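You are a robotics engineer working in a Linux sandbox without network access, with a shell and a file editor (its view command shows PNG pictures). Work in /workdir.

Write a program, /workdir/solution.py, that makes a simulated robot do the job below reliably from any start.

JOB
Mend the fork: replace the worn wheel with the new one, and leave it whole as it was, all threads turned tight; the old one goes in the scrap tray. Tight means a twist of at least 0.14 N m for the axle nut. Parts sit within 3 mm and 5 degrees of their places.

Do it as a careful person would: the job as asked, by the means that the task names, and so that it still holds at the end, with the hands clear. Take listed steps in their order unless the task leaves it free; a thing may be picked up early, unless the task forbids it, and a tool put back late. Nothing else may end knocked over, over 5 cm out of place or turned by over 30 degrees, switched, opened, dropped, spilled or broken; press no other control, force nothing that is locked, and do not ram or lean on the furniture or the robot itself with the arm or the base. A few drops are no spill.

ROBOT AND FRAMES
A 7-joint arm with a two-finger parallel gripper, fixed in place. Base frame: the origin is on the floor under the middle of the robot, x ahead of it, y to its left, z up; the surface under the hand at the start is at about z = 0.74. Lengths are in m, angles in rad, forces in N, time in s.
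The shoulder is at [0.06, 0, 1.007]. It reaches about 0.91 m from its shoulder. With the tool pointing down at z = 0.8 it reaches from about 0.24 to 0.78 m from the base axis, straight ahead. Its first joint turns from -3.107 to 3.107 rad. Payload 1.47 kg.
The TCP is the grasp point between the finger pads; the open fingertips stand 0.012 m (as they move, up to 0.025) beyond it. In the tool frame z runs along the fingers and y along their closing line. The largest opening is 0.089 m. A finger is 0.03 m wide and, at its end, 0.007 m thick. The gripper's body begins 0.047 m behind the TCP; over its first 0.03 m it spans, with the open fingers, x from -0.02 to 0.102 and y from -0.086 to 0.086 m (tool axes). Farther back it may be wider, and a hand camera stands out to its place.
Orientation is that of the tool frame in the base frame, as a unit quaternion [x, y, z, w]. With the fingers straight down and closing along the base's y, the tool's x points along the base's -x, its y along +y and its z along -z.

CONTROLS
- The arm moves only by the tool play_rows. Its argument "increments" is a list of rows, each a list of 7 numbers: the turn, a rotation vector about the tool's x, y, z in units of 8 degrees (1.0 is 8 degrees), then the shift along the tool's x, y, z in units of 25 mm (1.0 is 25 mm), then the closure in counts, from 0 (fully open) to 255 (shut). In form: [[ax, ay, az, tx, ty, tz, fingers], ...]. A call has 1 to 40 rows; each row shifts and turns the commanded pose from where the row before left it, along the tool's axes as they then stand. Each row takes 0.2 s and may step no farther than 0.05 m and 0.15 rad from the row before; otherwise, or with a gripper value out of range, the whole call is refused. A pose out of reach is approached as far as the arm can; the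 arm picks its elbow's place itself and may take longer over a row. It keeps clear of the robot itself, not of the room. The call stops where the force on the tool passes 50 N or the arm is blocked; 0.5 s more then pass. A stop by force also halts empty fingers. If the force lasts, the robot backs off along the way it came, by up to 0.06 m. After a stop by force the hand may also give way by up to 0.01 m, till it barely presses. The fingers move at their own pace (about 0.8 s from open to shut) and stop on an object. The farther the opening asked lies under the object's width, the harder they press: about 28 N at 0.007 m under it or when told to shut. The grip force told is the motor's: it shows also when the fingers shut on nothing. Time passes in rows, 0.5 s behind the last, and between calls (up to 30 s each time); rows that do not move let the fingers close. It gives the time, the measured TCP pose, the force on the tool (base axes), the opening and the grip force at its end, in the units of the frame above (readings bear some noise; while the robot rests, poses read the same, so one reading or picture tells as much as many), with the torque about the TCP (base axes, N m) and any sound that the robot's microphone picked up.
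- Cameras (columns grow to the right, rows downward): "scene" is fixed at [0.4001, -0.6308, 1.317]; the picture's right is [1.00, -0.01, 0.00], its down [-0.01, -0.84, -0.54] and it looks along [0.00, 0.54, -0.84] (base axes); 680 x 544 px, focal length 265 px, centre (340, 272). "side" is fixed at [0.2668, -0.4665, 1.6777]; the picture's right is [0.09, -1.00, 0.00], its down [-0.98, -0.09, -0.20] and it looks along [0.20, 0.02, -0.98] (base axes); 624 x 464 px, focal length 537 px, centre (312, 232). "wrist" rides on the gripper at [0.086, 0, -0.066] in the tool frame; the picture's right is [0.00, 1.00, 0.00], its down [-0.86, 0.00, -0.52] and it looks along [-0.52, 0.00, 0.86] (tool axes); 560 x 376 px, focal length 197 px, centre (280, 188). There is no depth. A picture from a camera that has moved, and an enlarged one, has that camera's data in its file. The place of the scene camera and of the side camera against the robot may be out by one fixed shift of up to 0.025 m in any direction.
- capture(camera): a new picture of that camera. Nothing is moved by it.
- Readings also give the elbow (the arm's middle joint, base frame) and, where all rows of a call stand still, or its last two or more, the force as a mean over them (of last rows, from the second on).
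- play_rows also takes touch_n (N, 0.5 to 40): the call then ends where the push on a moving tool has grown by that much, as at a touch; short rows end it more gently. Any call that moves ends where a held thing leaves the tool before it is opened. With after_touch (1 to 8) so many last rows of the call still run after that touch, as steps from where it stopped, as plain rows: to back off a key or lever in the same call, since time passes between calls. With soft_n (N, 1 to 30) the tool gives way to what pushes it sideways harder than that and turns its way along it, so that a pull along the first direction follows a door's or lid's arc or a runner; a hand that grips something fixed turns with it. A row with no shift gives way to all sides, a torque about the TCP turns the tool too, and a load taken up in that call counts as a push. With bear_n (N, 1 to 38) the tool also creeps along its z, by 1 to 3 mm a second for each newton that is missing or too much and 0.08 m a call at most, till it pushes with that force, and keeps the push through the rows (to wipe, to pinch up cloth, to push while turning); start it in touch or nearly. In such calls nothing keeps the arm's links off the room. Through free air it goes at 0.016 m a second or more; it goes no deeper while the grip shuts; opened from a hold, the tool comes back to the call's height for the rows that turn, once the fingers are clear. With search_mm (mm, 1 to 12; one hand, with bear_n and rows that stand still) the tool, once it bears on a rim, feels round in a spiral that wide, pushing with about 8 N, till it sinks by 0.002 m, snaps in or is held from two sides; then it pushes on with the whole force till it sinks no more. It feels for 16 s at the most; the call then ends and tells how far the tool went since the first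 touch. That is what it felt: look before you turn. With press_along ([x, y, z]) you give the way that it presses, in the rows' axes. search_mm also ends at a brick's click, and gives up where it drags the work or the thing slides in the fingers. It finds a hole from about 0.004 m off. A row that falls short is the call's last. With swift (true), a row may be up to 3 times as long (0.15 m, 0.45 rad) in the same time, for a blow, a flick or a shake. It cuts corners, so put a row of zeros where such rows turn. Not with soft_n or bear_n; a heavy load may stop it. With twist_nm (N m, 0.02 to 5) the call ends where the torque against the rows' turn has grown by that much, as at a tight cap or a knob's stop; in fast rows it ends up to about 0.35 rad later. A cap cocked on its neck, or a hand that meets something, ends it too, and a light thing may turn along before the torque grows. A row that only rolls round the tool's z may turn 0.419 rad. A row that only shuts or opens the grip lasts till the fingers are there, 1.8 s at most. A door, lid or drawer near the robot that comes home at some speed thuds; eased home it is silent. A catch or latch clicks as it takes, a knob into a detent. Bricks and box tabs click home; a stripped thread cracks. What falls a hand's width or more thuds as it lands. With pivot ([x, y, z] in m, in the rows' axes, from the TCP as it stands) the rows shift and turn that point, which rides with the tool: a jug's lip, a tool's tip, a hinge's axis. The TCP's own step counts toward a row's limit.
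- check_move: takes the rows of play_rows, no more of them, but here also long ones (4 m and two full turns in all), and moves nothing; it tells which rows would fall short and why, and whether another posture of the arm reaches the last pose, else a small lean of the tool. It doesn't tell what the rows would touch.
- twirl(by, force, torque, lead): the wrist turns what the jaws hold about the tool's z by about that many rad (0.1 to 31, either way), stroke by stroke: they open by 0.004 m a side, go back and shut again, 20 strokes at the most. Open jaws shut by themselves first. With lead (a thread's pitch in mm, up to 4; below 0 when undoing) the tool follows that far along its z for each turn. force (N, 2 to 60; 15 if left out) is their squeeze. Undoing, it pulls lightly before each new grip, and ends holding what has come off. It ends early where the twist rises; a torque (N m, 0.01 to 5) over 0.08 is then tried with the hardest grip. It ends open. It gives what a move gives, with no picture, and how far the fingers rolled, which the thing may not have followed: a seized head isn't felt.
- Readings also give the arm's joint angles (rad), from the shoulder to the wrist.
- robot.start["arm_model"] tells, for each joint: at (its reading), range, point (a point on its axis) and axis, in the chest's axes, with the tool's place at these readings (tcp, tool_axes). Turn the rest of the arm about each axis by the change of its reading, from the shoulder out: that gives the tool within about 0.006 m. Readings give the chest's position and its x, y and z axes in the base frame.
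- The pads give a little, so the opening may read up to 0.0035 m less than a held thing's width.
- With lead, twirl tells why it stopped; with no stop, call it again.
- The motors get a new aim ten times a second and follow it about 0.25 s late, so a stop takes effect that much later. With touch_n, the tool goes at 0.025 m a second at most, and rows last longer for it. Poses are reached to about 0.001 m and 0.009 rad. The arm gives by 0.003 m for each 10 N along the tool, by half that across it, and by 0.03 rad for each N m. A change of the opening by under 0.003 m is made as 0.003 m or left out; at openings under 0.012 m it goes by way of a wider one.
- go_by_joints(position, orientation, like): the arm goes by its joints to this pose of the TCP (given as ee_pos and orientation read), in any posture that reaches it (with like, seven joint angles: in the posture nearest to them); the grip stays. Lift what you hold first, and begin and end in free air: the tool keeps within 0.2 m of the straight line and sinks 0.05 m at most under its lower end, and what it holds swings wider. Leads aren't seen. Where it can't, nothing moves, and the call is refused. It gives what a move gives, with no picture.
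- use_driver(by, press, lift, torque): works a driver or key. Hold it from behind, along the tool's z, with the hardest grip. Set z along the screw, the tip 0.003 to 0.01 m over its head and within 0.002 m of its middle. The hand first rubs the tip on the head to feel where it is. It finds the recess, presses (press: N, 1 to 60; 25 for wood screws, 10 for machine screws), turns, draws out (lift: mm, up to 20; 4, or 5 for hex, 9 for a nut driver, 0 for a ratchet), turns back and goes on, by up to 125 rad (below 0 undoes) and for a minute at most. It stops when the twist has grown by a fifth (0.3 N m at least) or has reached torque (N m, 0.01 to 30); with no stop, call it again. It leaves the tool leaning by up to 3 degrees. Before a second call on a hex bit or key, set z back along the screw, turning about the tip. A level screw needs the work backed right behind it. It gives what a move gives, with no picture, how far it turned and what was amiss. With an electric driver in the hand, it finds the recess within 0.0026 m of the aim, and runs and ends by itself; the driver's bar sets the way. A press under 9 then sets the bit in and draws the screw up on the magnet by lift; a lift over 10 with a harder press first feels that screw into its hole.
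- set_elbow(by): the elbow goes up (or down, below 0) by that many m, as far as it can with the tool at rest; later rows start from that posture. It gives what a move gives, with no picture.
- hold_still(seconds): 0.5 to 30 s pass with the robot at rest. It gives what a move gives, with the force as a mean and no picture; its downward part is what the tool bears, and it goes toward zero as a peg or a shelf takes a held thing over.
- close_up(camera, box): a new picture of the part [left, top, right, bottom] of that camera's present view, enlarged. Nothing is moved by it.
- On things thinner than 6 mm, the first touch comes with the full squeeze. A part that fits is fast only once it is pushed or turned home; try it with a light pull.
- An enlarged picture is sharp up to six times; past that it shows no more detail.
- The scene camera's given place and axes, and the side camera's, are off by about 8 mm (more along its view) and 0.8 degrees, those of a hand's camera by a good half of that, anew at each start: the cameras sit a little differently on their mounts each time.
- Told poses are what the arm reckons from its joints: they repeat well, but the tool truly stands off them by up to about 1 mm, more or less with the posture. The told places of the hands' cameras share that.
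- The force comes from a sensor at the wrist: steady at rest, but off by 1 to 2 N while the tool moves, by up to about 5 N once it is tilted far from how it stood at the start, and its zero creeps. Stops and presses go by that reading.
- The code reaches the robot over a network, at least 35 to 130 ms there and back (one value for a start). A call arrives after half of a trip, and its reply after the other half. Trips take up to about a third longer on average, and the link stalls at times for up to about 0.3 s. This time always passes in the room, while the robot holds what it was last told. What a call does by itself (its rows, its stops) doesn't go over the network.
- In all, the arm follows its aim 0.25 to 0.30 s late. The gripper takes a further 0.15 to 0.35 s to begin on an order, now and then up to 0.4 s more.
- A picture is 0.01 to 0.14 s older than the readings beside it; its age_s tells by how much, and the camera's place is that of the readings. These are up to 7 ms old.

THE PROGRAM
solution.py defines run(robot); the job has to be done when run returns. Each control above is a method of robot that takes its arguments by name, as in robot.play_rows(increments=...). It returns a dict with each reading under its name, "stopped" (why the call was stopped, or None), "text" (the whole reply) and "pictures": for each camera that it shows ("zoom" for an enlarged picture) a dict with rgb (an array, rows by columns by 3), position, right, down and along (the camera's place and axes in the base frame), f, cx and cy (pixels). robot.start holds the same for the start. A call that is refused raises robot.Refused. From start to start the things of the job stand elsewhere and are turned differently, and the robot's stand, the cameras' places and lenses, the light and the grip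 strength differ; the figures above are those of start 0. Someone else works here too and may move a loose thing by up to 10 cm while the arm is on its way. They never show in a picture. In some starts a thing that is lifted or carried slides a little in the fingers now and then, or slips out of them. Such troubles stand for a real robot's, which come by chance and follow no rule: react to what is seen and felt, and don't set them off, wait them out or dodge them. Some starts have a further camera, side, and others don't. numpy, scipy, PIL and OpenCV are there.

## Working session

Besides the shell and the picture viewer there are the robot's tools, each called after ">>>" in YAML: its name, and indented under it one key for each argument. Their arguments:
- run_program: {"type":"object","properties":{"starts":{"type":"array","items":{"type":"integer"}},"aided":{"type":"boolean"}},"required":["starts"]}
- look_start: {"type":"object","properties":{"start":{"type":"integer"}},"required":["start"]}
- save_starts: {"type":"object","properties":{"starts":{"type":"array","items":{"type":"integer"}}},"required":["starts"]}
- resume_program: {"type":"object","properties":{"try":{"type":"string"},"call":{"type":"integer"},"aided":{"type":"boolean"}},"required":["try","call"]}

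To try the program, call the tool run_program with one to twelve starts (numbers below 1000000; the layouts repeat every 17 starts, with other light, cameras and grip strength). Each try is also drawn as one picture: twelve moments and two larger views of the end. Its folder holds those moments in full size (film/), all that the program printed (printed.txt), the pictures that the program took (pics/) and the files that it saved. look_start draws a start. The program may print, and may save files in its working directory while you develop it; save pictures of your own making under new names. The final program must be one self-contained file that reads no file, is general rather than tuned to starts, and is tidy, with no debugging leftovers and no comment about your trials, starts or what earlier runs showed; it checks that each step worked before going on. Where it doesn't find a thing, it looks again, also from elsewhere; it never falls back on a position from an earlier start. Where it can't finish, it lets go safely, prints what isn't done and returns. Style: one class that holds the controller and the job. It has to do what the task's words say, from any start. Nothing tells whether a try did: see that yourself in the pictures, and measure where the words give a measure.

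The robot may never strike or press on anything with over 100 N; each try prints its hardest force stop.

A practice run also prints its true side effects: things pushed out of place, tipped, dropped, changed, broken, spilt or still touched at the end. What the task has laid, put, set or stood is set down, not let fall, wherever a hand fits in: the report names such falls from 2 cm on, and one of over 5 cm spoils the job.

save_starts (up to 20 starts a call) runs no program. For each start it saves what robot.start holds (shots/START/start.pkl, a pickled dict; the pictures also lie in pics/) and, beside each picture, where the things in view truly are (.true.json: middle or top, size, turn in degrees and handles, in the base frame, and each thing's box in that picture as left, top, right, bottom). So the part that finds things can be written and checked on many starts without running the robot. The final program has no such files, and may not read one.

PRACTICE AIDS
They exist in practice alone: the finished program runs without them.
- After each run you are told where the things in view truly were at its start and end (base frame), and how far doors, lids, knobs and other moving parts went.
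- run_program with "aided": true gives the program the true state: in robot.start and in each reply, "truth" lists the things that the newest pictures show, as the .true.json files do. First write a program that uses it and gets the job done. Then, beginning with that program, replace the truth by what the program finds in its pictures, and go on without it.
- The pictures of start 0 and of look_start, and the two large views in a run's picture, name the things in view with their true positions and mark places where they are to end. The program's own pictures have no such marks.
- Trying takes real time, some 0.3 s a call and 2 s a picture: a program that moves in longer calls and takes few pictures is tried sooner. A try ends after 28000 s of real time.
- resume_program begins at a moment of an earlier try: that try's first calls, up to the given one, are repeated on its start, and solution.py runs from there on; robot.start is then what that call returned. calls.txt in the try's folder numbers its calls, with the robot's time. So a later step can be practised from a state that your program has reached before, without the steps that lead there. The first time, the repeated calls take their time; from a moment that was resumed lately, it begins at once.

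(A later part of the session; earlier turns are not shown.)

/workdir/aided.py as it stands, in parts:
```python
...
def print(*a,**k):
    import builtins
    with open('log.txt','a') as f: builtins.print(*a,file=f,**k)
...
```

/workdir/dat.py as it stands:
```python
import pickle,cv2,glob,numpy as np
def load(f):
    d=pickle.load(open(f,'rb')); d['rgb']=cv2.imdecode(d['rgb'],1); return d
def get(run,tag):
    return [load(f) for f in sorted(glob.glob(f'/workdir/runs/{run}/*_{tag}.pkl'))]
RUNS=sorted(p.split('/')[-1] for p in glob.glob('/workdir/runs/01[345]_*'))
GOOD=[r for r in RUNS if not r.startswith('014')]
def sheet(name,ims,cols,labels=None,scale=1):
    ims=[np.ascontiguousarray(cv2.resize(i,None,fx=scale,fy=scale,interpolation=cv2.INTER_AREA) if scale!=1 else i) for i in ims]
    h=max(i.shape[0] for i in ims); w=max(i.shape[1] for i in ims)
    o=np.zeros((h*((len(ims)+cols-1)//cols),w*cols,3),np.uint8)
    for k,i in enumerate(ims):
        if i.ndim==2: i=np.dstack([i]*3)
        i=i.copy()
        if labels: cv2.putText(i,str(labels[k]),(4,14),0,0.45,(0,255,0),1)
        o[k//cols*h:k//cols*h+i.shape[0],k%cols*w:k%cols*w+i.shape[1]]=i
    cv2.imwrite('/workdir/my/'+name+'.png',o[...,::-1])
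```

View /workdir/my/calall.png

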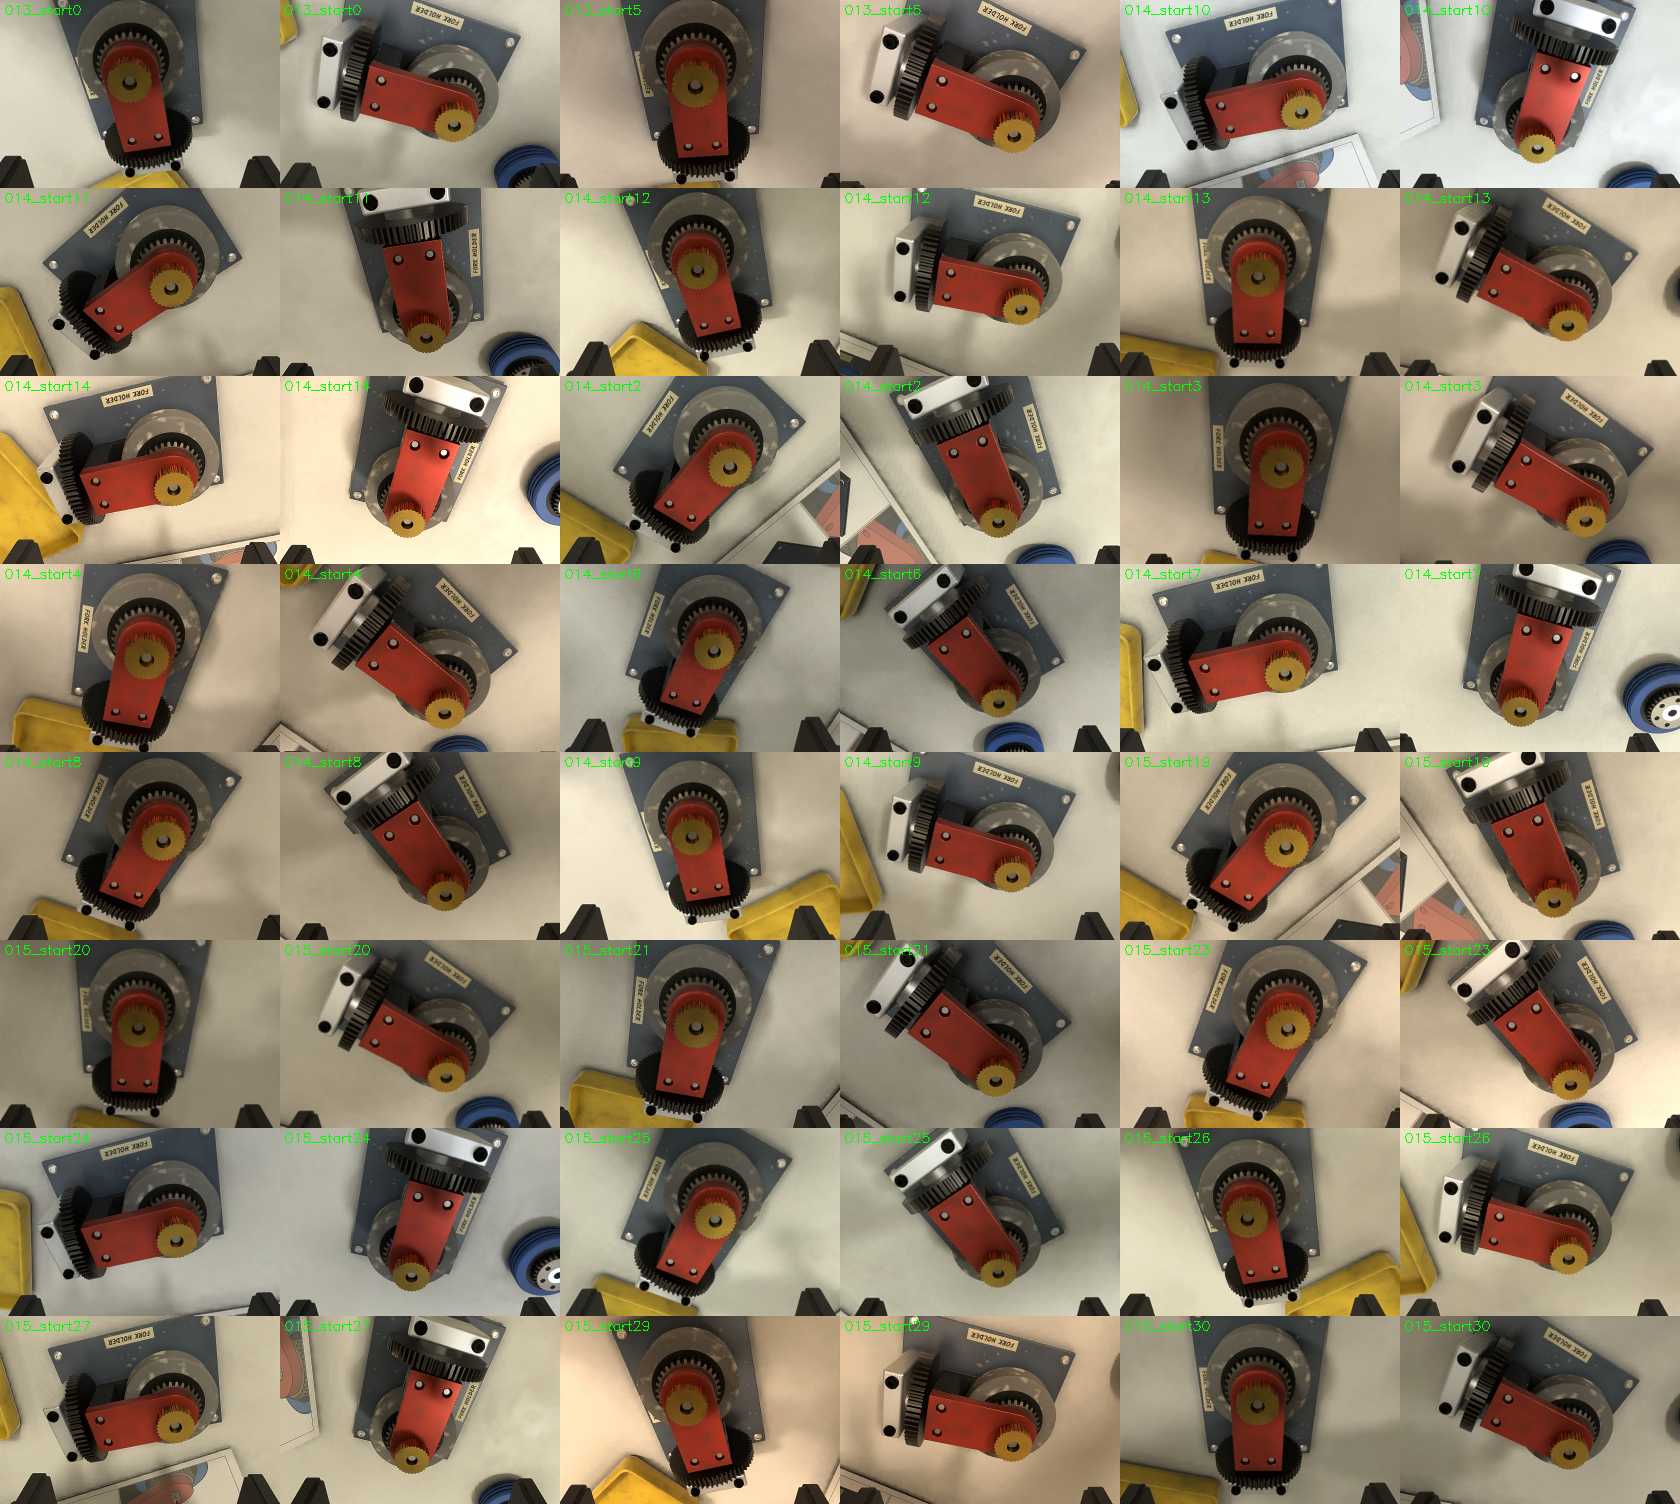

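View /workdir/my/overall.png

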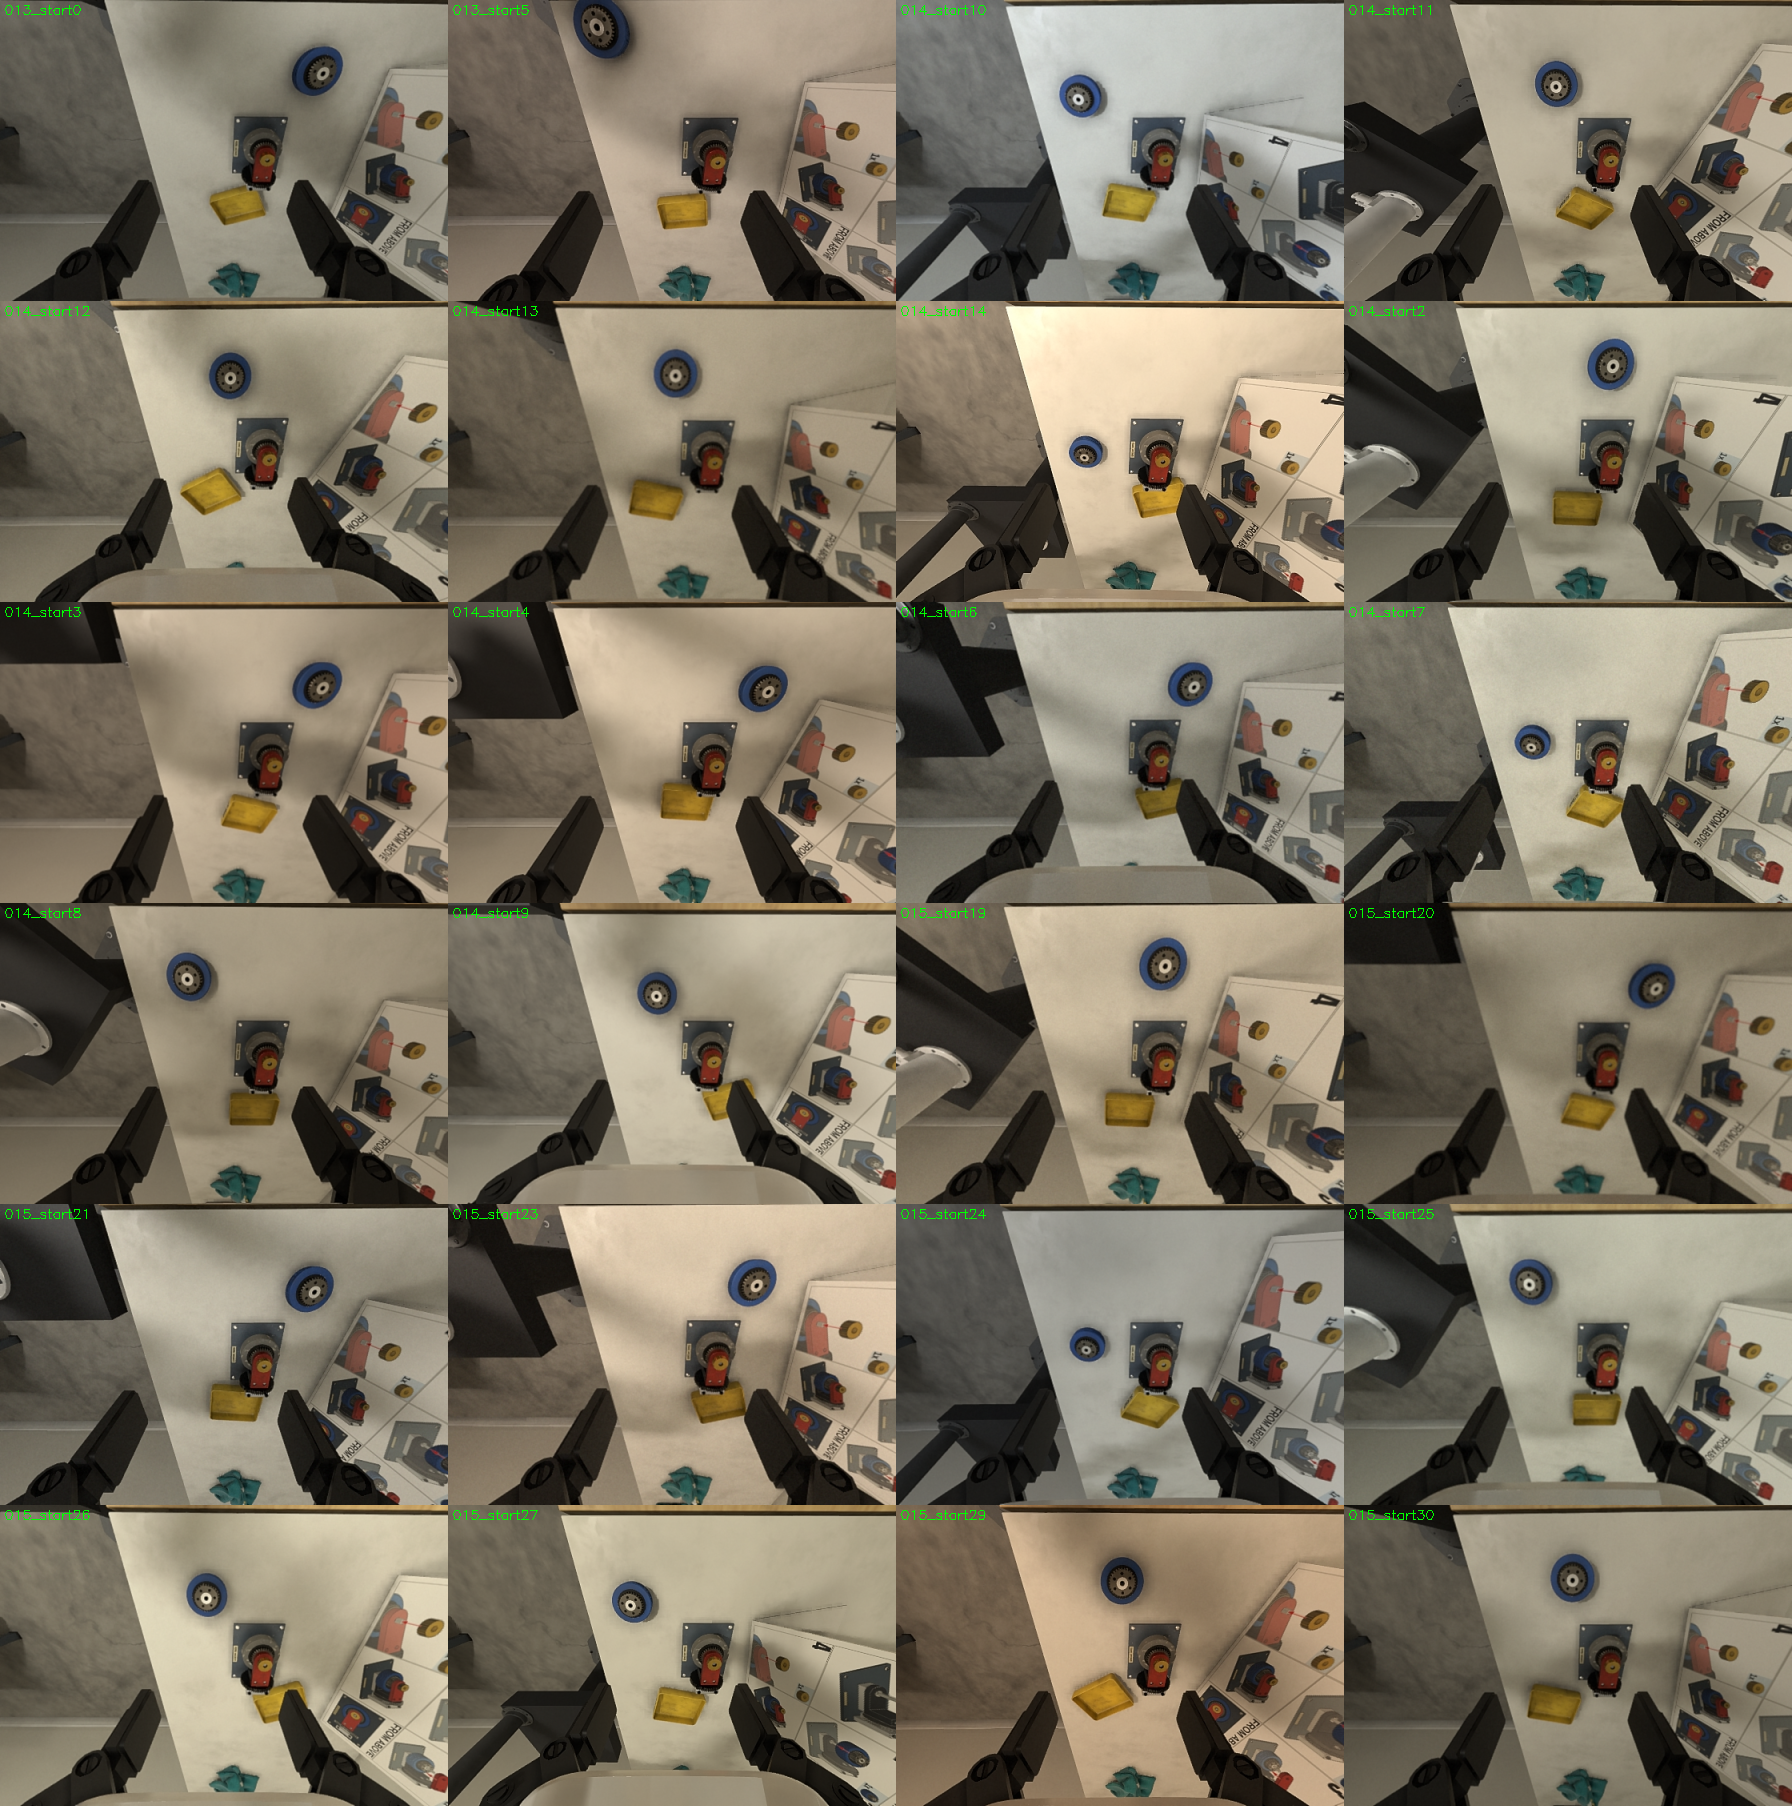

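```bash
cd /workdir && python3 - <<'E'
from dat import *
S=[pickle.load(open(f'shots/{i}/start.pkl','rb')) for i in range(17)]
sheet('scenes',[s['pictures']['scene']['rgb'] for s in S],5,list(range(17)),0.56)
sheet('wrists',[s['pictures']['wrist']['rgb'] for s in S],4,list(range(17)),0.8)
for i,s in enumerate(S):
    c=s['pictures']['scene']; print(i,s['ee_pos'],s['orientation'],np.round(c['position'],2),np.round(c['along'],2),round(c['f']),c['rgb'].shape,round(s['pictures']['wrist']['f'],1),list(s['pictures']))
E
```

```text
0 [0.2897, -0.3668, 1.1141] [0.0, 1.0, 0.0, 0.001] [ 0.4  -0.63  1.32] [ 0.    0.54 -0.84] 265 (544, 680, 3) 197.0 ['scene', 'wrist', 'side']
1 [0.4363, -0.1538, 1.081] [0.0, 1.0, 0.0, 0.0] [ 0.07 -0.49  1.32] [ 0.63  0.29 -0.72] 302 (544, 680, 3) 197.0 ['scene', 'wrist', 'side']
2 [0.3771, 0.2951, 1.1164] [0.0, 1.0, 0.0, 0.0] [0.06 0.63 1.48] [ 0.4  -0.44 -0.8 ] 340 (544, 680, 3) 197.0 ['scene', 'wrist', 'side']
3 [-0.0902, 0.4019, 1.0322] [0.0, 1.0, 0.0, 0.0] [0.05 0.63 1.32] [-0.   -0.56 -0.83] 296 (544, 680, 3) 197.0 ['scene', 'wrist', 'side']
4 [0.3904, 0.2487, 1.1203] [0.0, 1.0, 0.0, 0.0] [0.05 0.63 1.48] [ 0.11 -0.49 -0.86] 308 (544, 680, 3) 197.0 ['scene', 'wrist', 'side']
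5 [0.3626, 0.392, 1.082] [0.0, 1.0, 0.0, 0.0] [0.24 0.64 1.32] [ 0.52 -0.28 -0.81] 307 (544, 680, 3) 197.0 ['scene', 'wrist', 'side']
6 [-0.0298, 0.4873, 1.1101] [0.0, 1.0, -0.001, 0.0] [0.38 0.65 1.48] [-0.51 -0.01 -0.86] 328 (544, 680, 3) 197.0 ['scene', 'wrist', 'side']
7 [0.3073, 0.3836, 1.058] [0.0, 1.0, 0.0, 0.0] [0.4  0.63 1.32] [ 0.1  -0.57 -0.82] 341 (544, 680, 3) 197.0 ['scene', 'wrist', 'side']
8 [0.452, 0.1993, 1.0467] [0.0, 1.0, 0.0, 0.0] [0.24 0.64 1.32] [ 0.51 -0.37 -0.78] 313 (544, 680, 3) 197.0 ['scene', 'wrist', 'side']
9 [0.2611, -0.2882, 1.0559] [0.0, 1.0, 0.0, 0.0] [ 0.07 -0.5   1.32] [ 0.7   0.11 -0.71] 261 (544, 680, 3) 197.0 ['scene', 'wrist', 'side']
10 [0.1969, 0.4136, 1.0502] [-0.002, 1.0, -0.001, 0.0] [ 0.4  -0.47  1.33] [-0.08  0.81 -0.59] 281 (544, 680, 3) 197.0 ['scene', 'wrist', 'side']
11 [0.4195, 0.1203, 1.044] [0.0, 1.0, -0.001, 0.0] [0.24 0.64 1.48] [ 0.46 -0.23 -0.86] 259 (544, 680, 3) 197.0 ['scene', 'wrist', 'side']
12 [0.2484, -0.3723, 1.0772] [-0.001, 1.0, 0.0, 0.0] [ 0.23 -0.65  1.47] [ 0.18 -0.02 -0.98] 278 (544, 680, 3) 197.0 ['scene', 'wrist', 'side']
13 [0.4467, -0.0207, 1.0727] [0.001, 1.0, 0.001, 0.0] [0.06 0.62 1.49] [ 0.29 -0.8  -0.53] 313 (544, 680, 3) 197.0 ['scene', 'wrist', 'side']
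14 [0.4277, 0.1769, 1.0734] [0.0, 1.0, 0.0, 0.001] [0.24 0.63 1.48] [ 0.47 -0.44 -0.77] 297 (544, 680, 3) 197.0 ['scene', 'wrist', 'side']
15 [0.4417, 0.0155, 1.0571] [0.0, 1.0, 0.0, 0.0] [0.24 0.49 1.32] [ 0.48 -0.32 -0.82] 266 (544, 680, 3) 197.0 ['scene', 'wrist', 'side']
16 [0.4038, -0.0577, 1.0583] [-0.001, 1.0, 0.0, 0.0] [ 0.07 -0.49  1.48] [ 0.46  0.27 -0.85] 328 (544, 680, 3) 197.0 ['scene', 'wrist', 'side']
```

View /workdir/my/scenes.png

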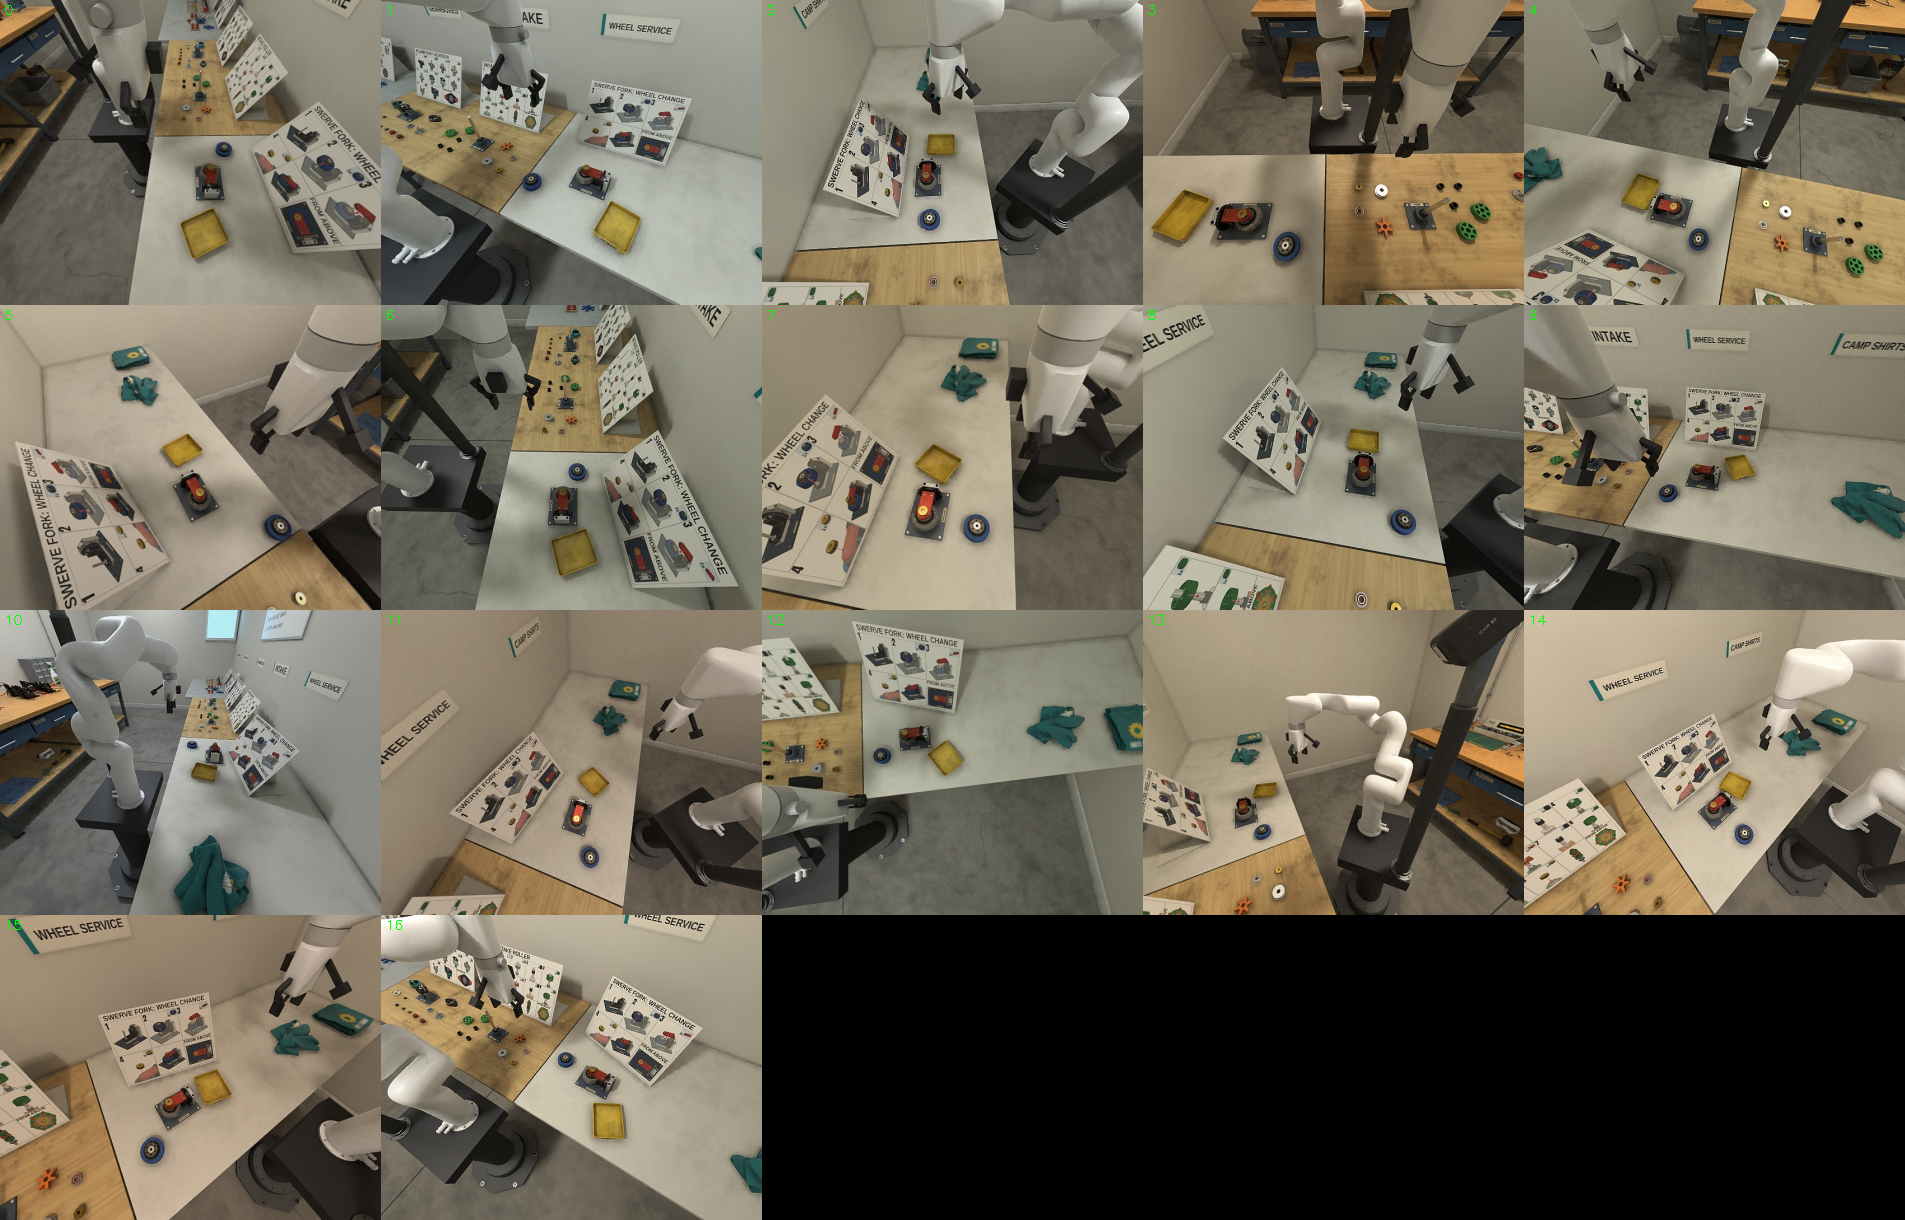

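View /workdir/my/wrists.png

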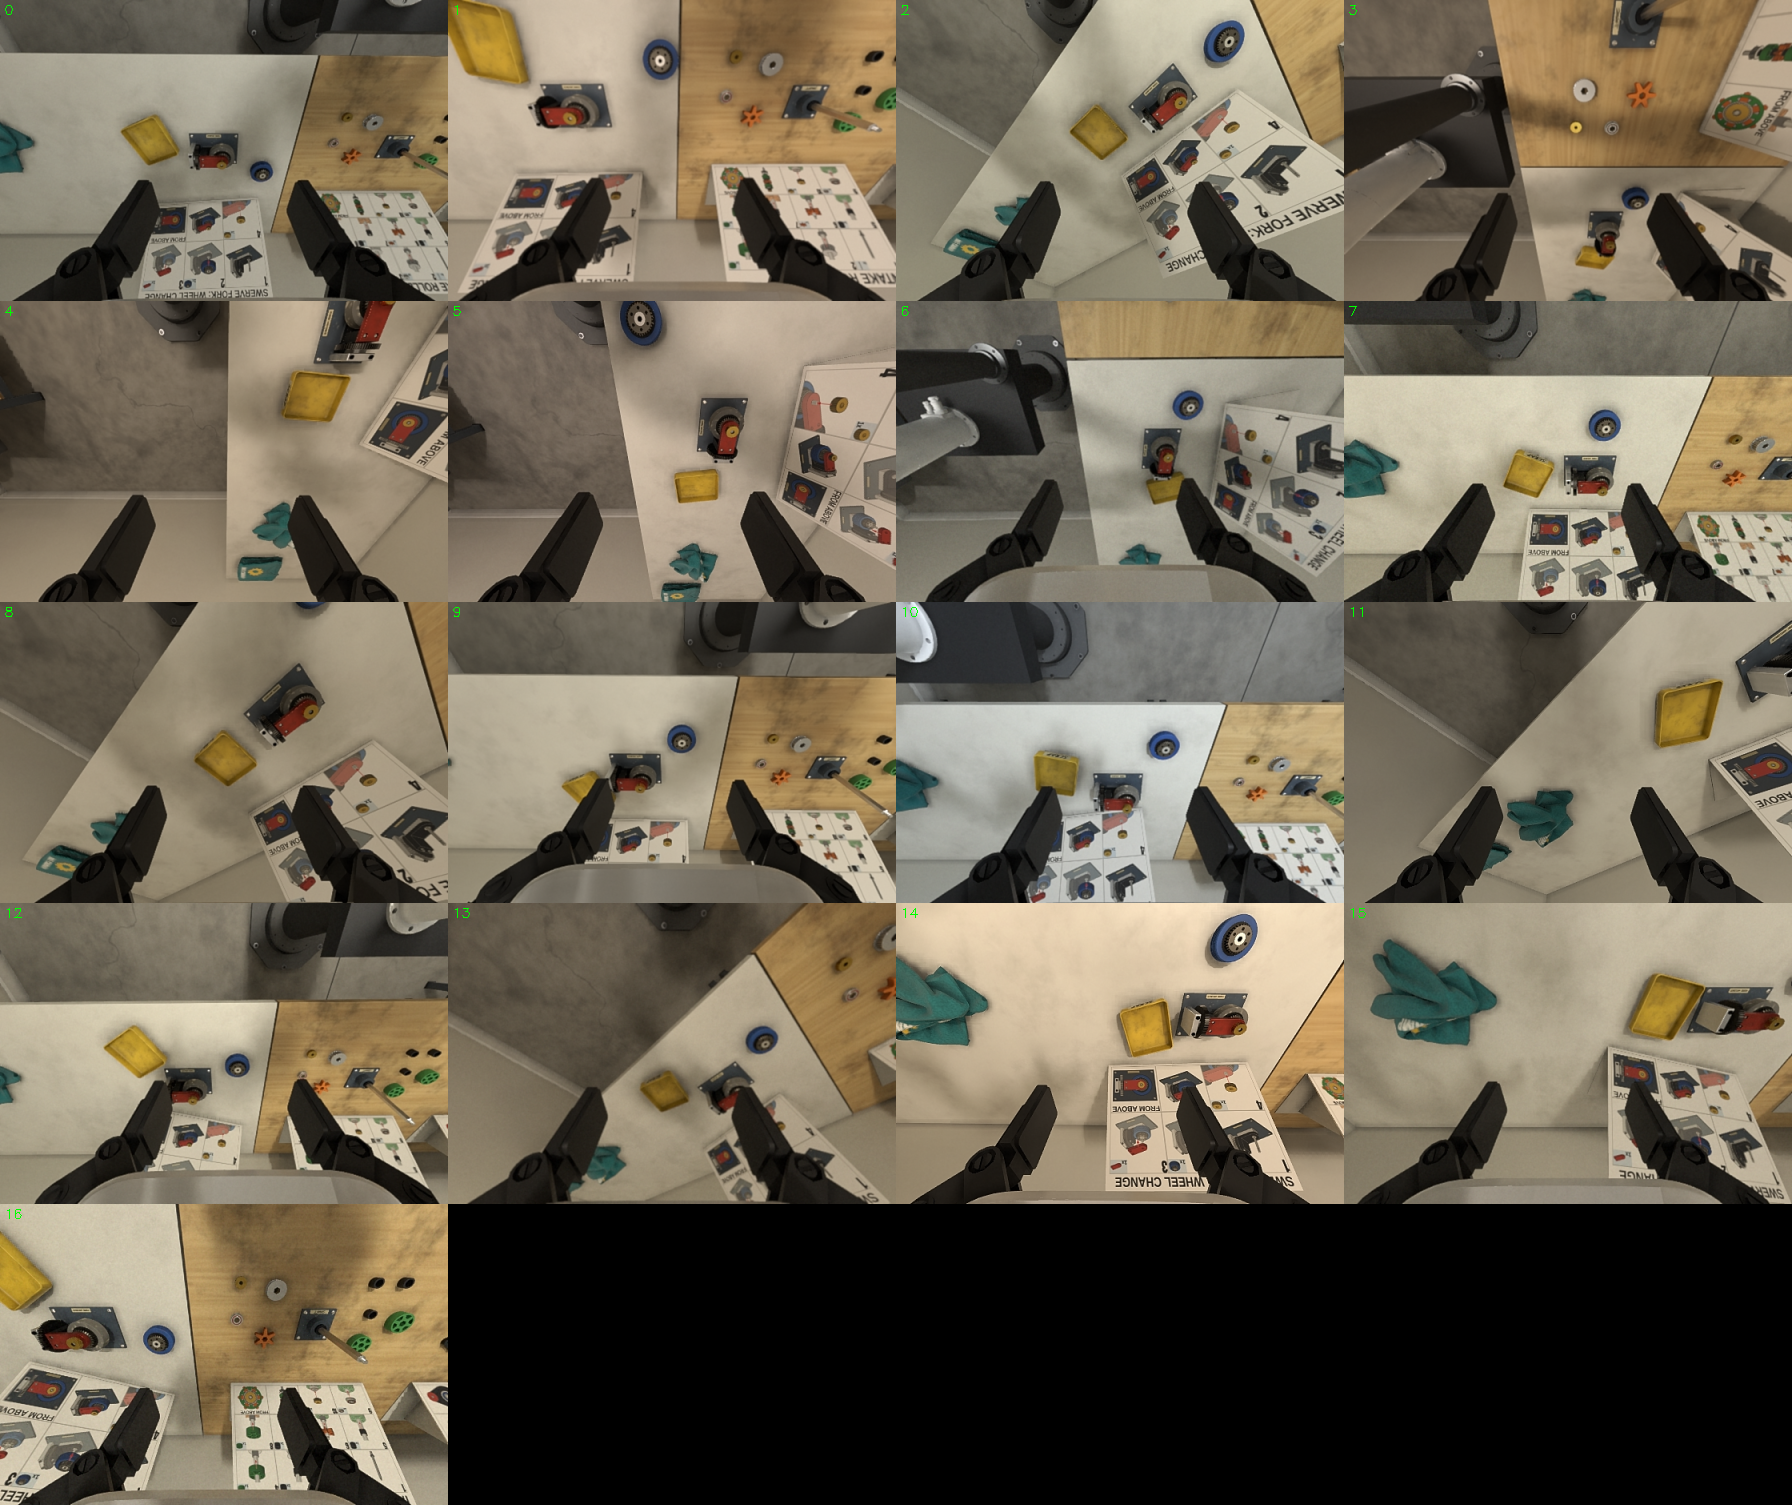

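```bash
cd /workdir && python3 - <<'E'
from dat import *
s=pickle.load(open('shots/0/start.pkl','rb'))
print(s['arm_model'])
c=s['pictures']['wrist']; print({k:v for k,v in c.items() if k!='rgb'})
d=get('015_start19','cal')[0]; print({k:v for k,v in d.items() if k not in('rgb','truth')}); print(d['truth'].keys())
def rect(d,z,box,res):
    T=d['truth']; A=np.array(T['worn wheel']['centre']); a=np.radians(T['red fork leg']['yaw']); U=np.array([np.cos(a),np.sin(a),0]); V=np.cross([0,0,1],U)
    us=np.arange(box[0],box[1],res); vs=np.arange(box[3],box[2],-res)
    P=np.array([A[0],A[1],z])+us[None,:,None]*U+vs[:,None,None]*V
    q=P-d['position']; zz=q@d['along']
    m=np.stack([d['cx']+d['f']*(q@d['right'])/zz-.5,d['cy']+d['f']*(q@d['down'])/zz-.5],-1).astype(np.float32)
    im=cv2.remap(d['rgb'],m,None,cv2.INTER_CUBIC)
    for u in np.arange(-0.1,0.2,0.01):
        x=int(round((u-box[0])/res)); cv2.line(im,(x,0),(x,8 if abs(u)>1e-6 else 30),(0,255,0))
        y=int(round((box[3]-u)/res)); cv2.line(im,(0,y),(8 if abs(u)>1e-6 else 30,y),(0,255,0))
    return im
C=get('015_start27','cal'); b=get('015_start27','barejig')
sheet('t',[rect(d,0.748,(-0.07,0.14,-0.075,0.075),0.0004) for d in C+b]+[rect(C[3],0.817,(-0.07,0.14,-0.075,0.075),0.0004)],3)
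E
```

```text
{'at': [-0.99815, -0.14259, -0.01257, 1.77448, -0.00035, 1.50988, 2.13105], 'range': [[-3.05433, 3.05433], [-2.02458, 2.05949], [-3.05433, 3.05433], [-0.05236, 3.15905], [-3.05433, 3.05433], [-1.65806, 3.10669], [-3.05433, 3.05433]], 'point': [[0.06, 0.0, 0.0], [0.06, 0.0, 0.0], [0.0374, 0.035, 0.29], [0.065, -0.009, 0.2975], [0.2491, -0.3027, 0.354], [0.2491, -0.3027, 0.354], [0.2896, -0.367, 0.2569]], 'axis': [[0.0, 0.0, 1.0], [0.8405, 0.5419, 0.0], [-0.077, 0.1195, 0.9898], [0.8471, 0.5314, 0.0018], [0.5305, -0.8455, -0.061], [0.8471, 0.5314, 0.0014], [0.0011, 0.0009, -1.0]], 'slides': [False, False, False, False, False, False, False], 'tcp': [0.2898, -0.3668, 0.1071], 'tool_axes': [[-1.0, -0.0001, -0.0011], [-0.0001, 1.0, 0.0009], [0.0011, 0.0009, -1.0]]}
{'position': array([ 0.2039, -0.3669,  1.1799]), 'right': array([ 1.e-03,  1.e+00, -2.e-04]), 'down': array([ 8.557e-01, -7.000e-04,  5.175e-01]), 'along': array([ 5.175e-01, -7.000e-04, -8.557e-01]), 'f': 197.0, 'cx': 280.0, 'cy': 188.0, 'age_s': 0.093}
{'position': array([0.3101, 0.4197, 0.966 ]), 'right': array([1.188e-01, 9.930e-01, 9.000e-04]), 'down': array([ 0.8498, -0.1021,  0.5171]), 'along': array([ 0.5135, -0.0607, -0.8559]), 'f': 493.9, 'cx': 288.8, 'cy': 223.1, 'age_s': 0.045, 'tcp': array([0.3963, 0.4097, 0.8998]), 'R': array([[-0.99303243,  0.11782644, -0.00187896],
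       [ 0.11782244,  0.99303243,  0.00211509],
       [ 0.00211509,  0.00187896, -0.999996  ]]), 'gap': 0.0888}
dict_keys(['new wheel', 'red fork leg', 'axle nut', 'worn wheel', 'scrap tray', 'shaft nut', 'belt pulley', 'roller bearing', 'roller shaft', 'orange star wheel', 'fork leaflet'])
```

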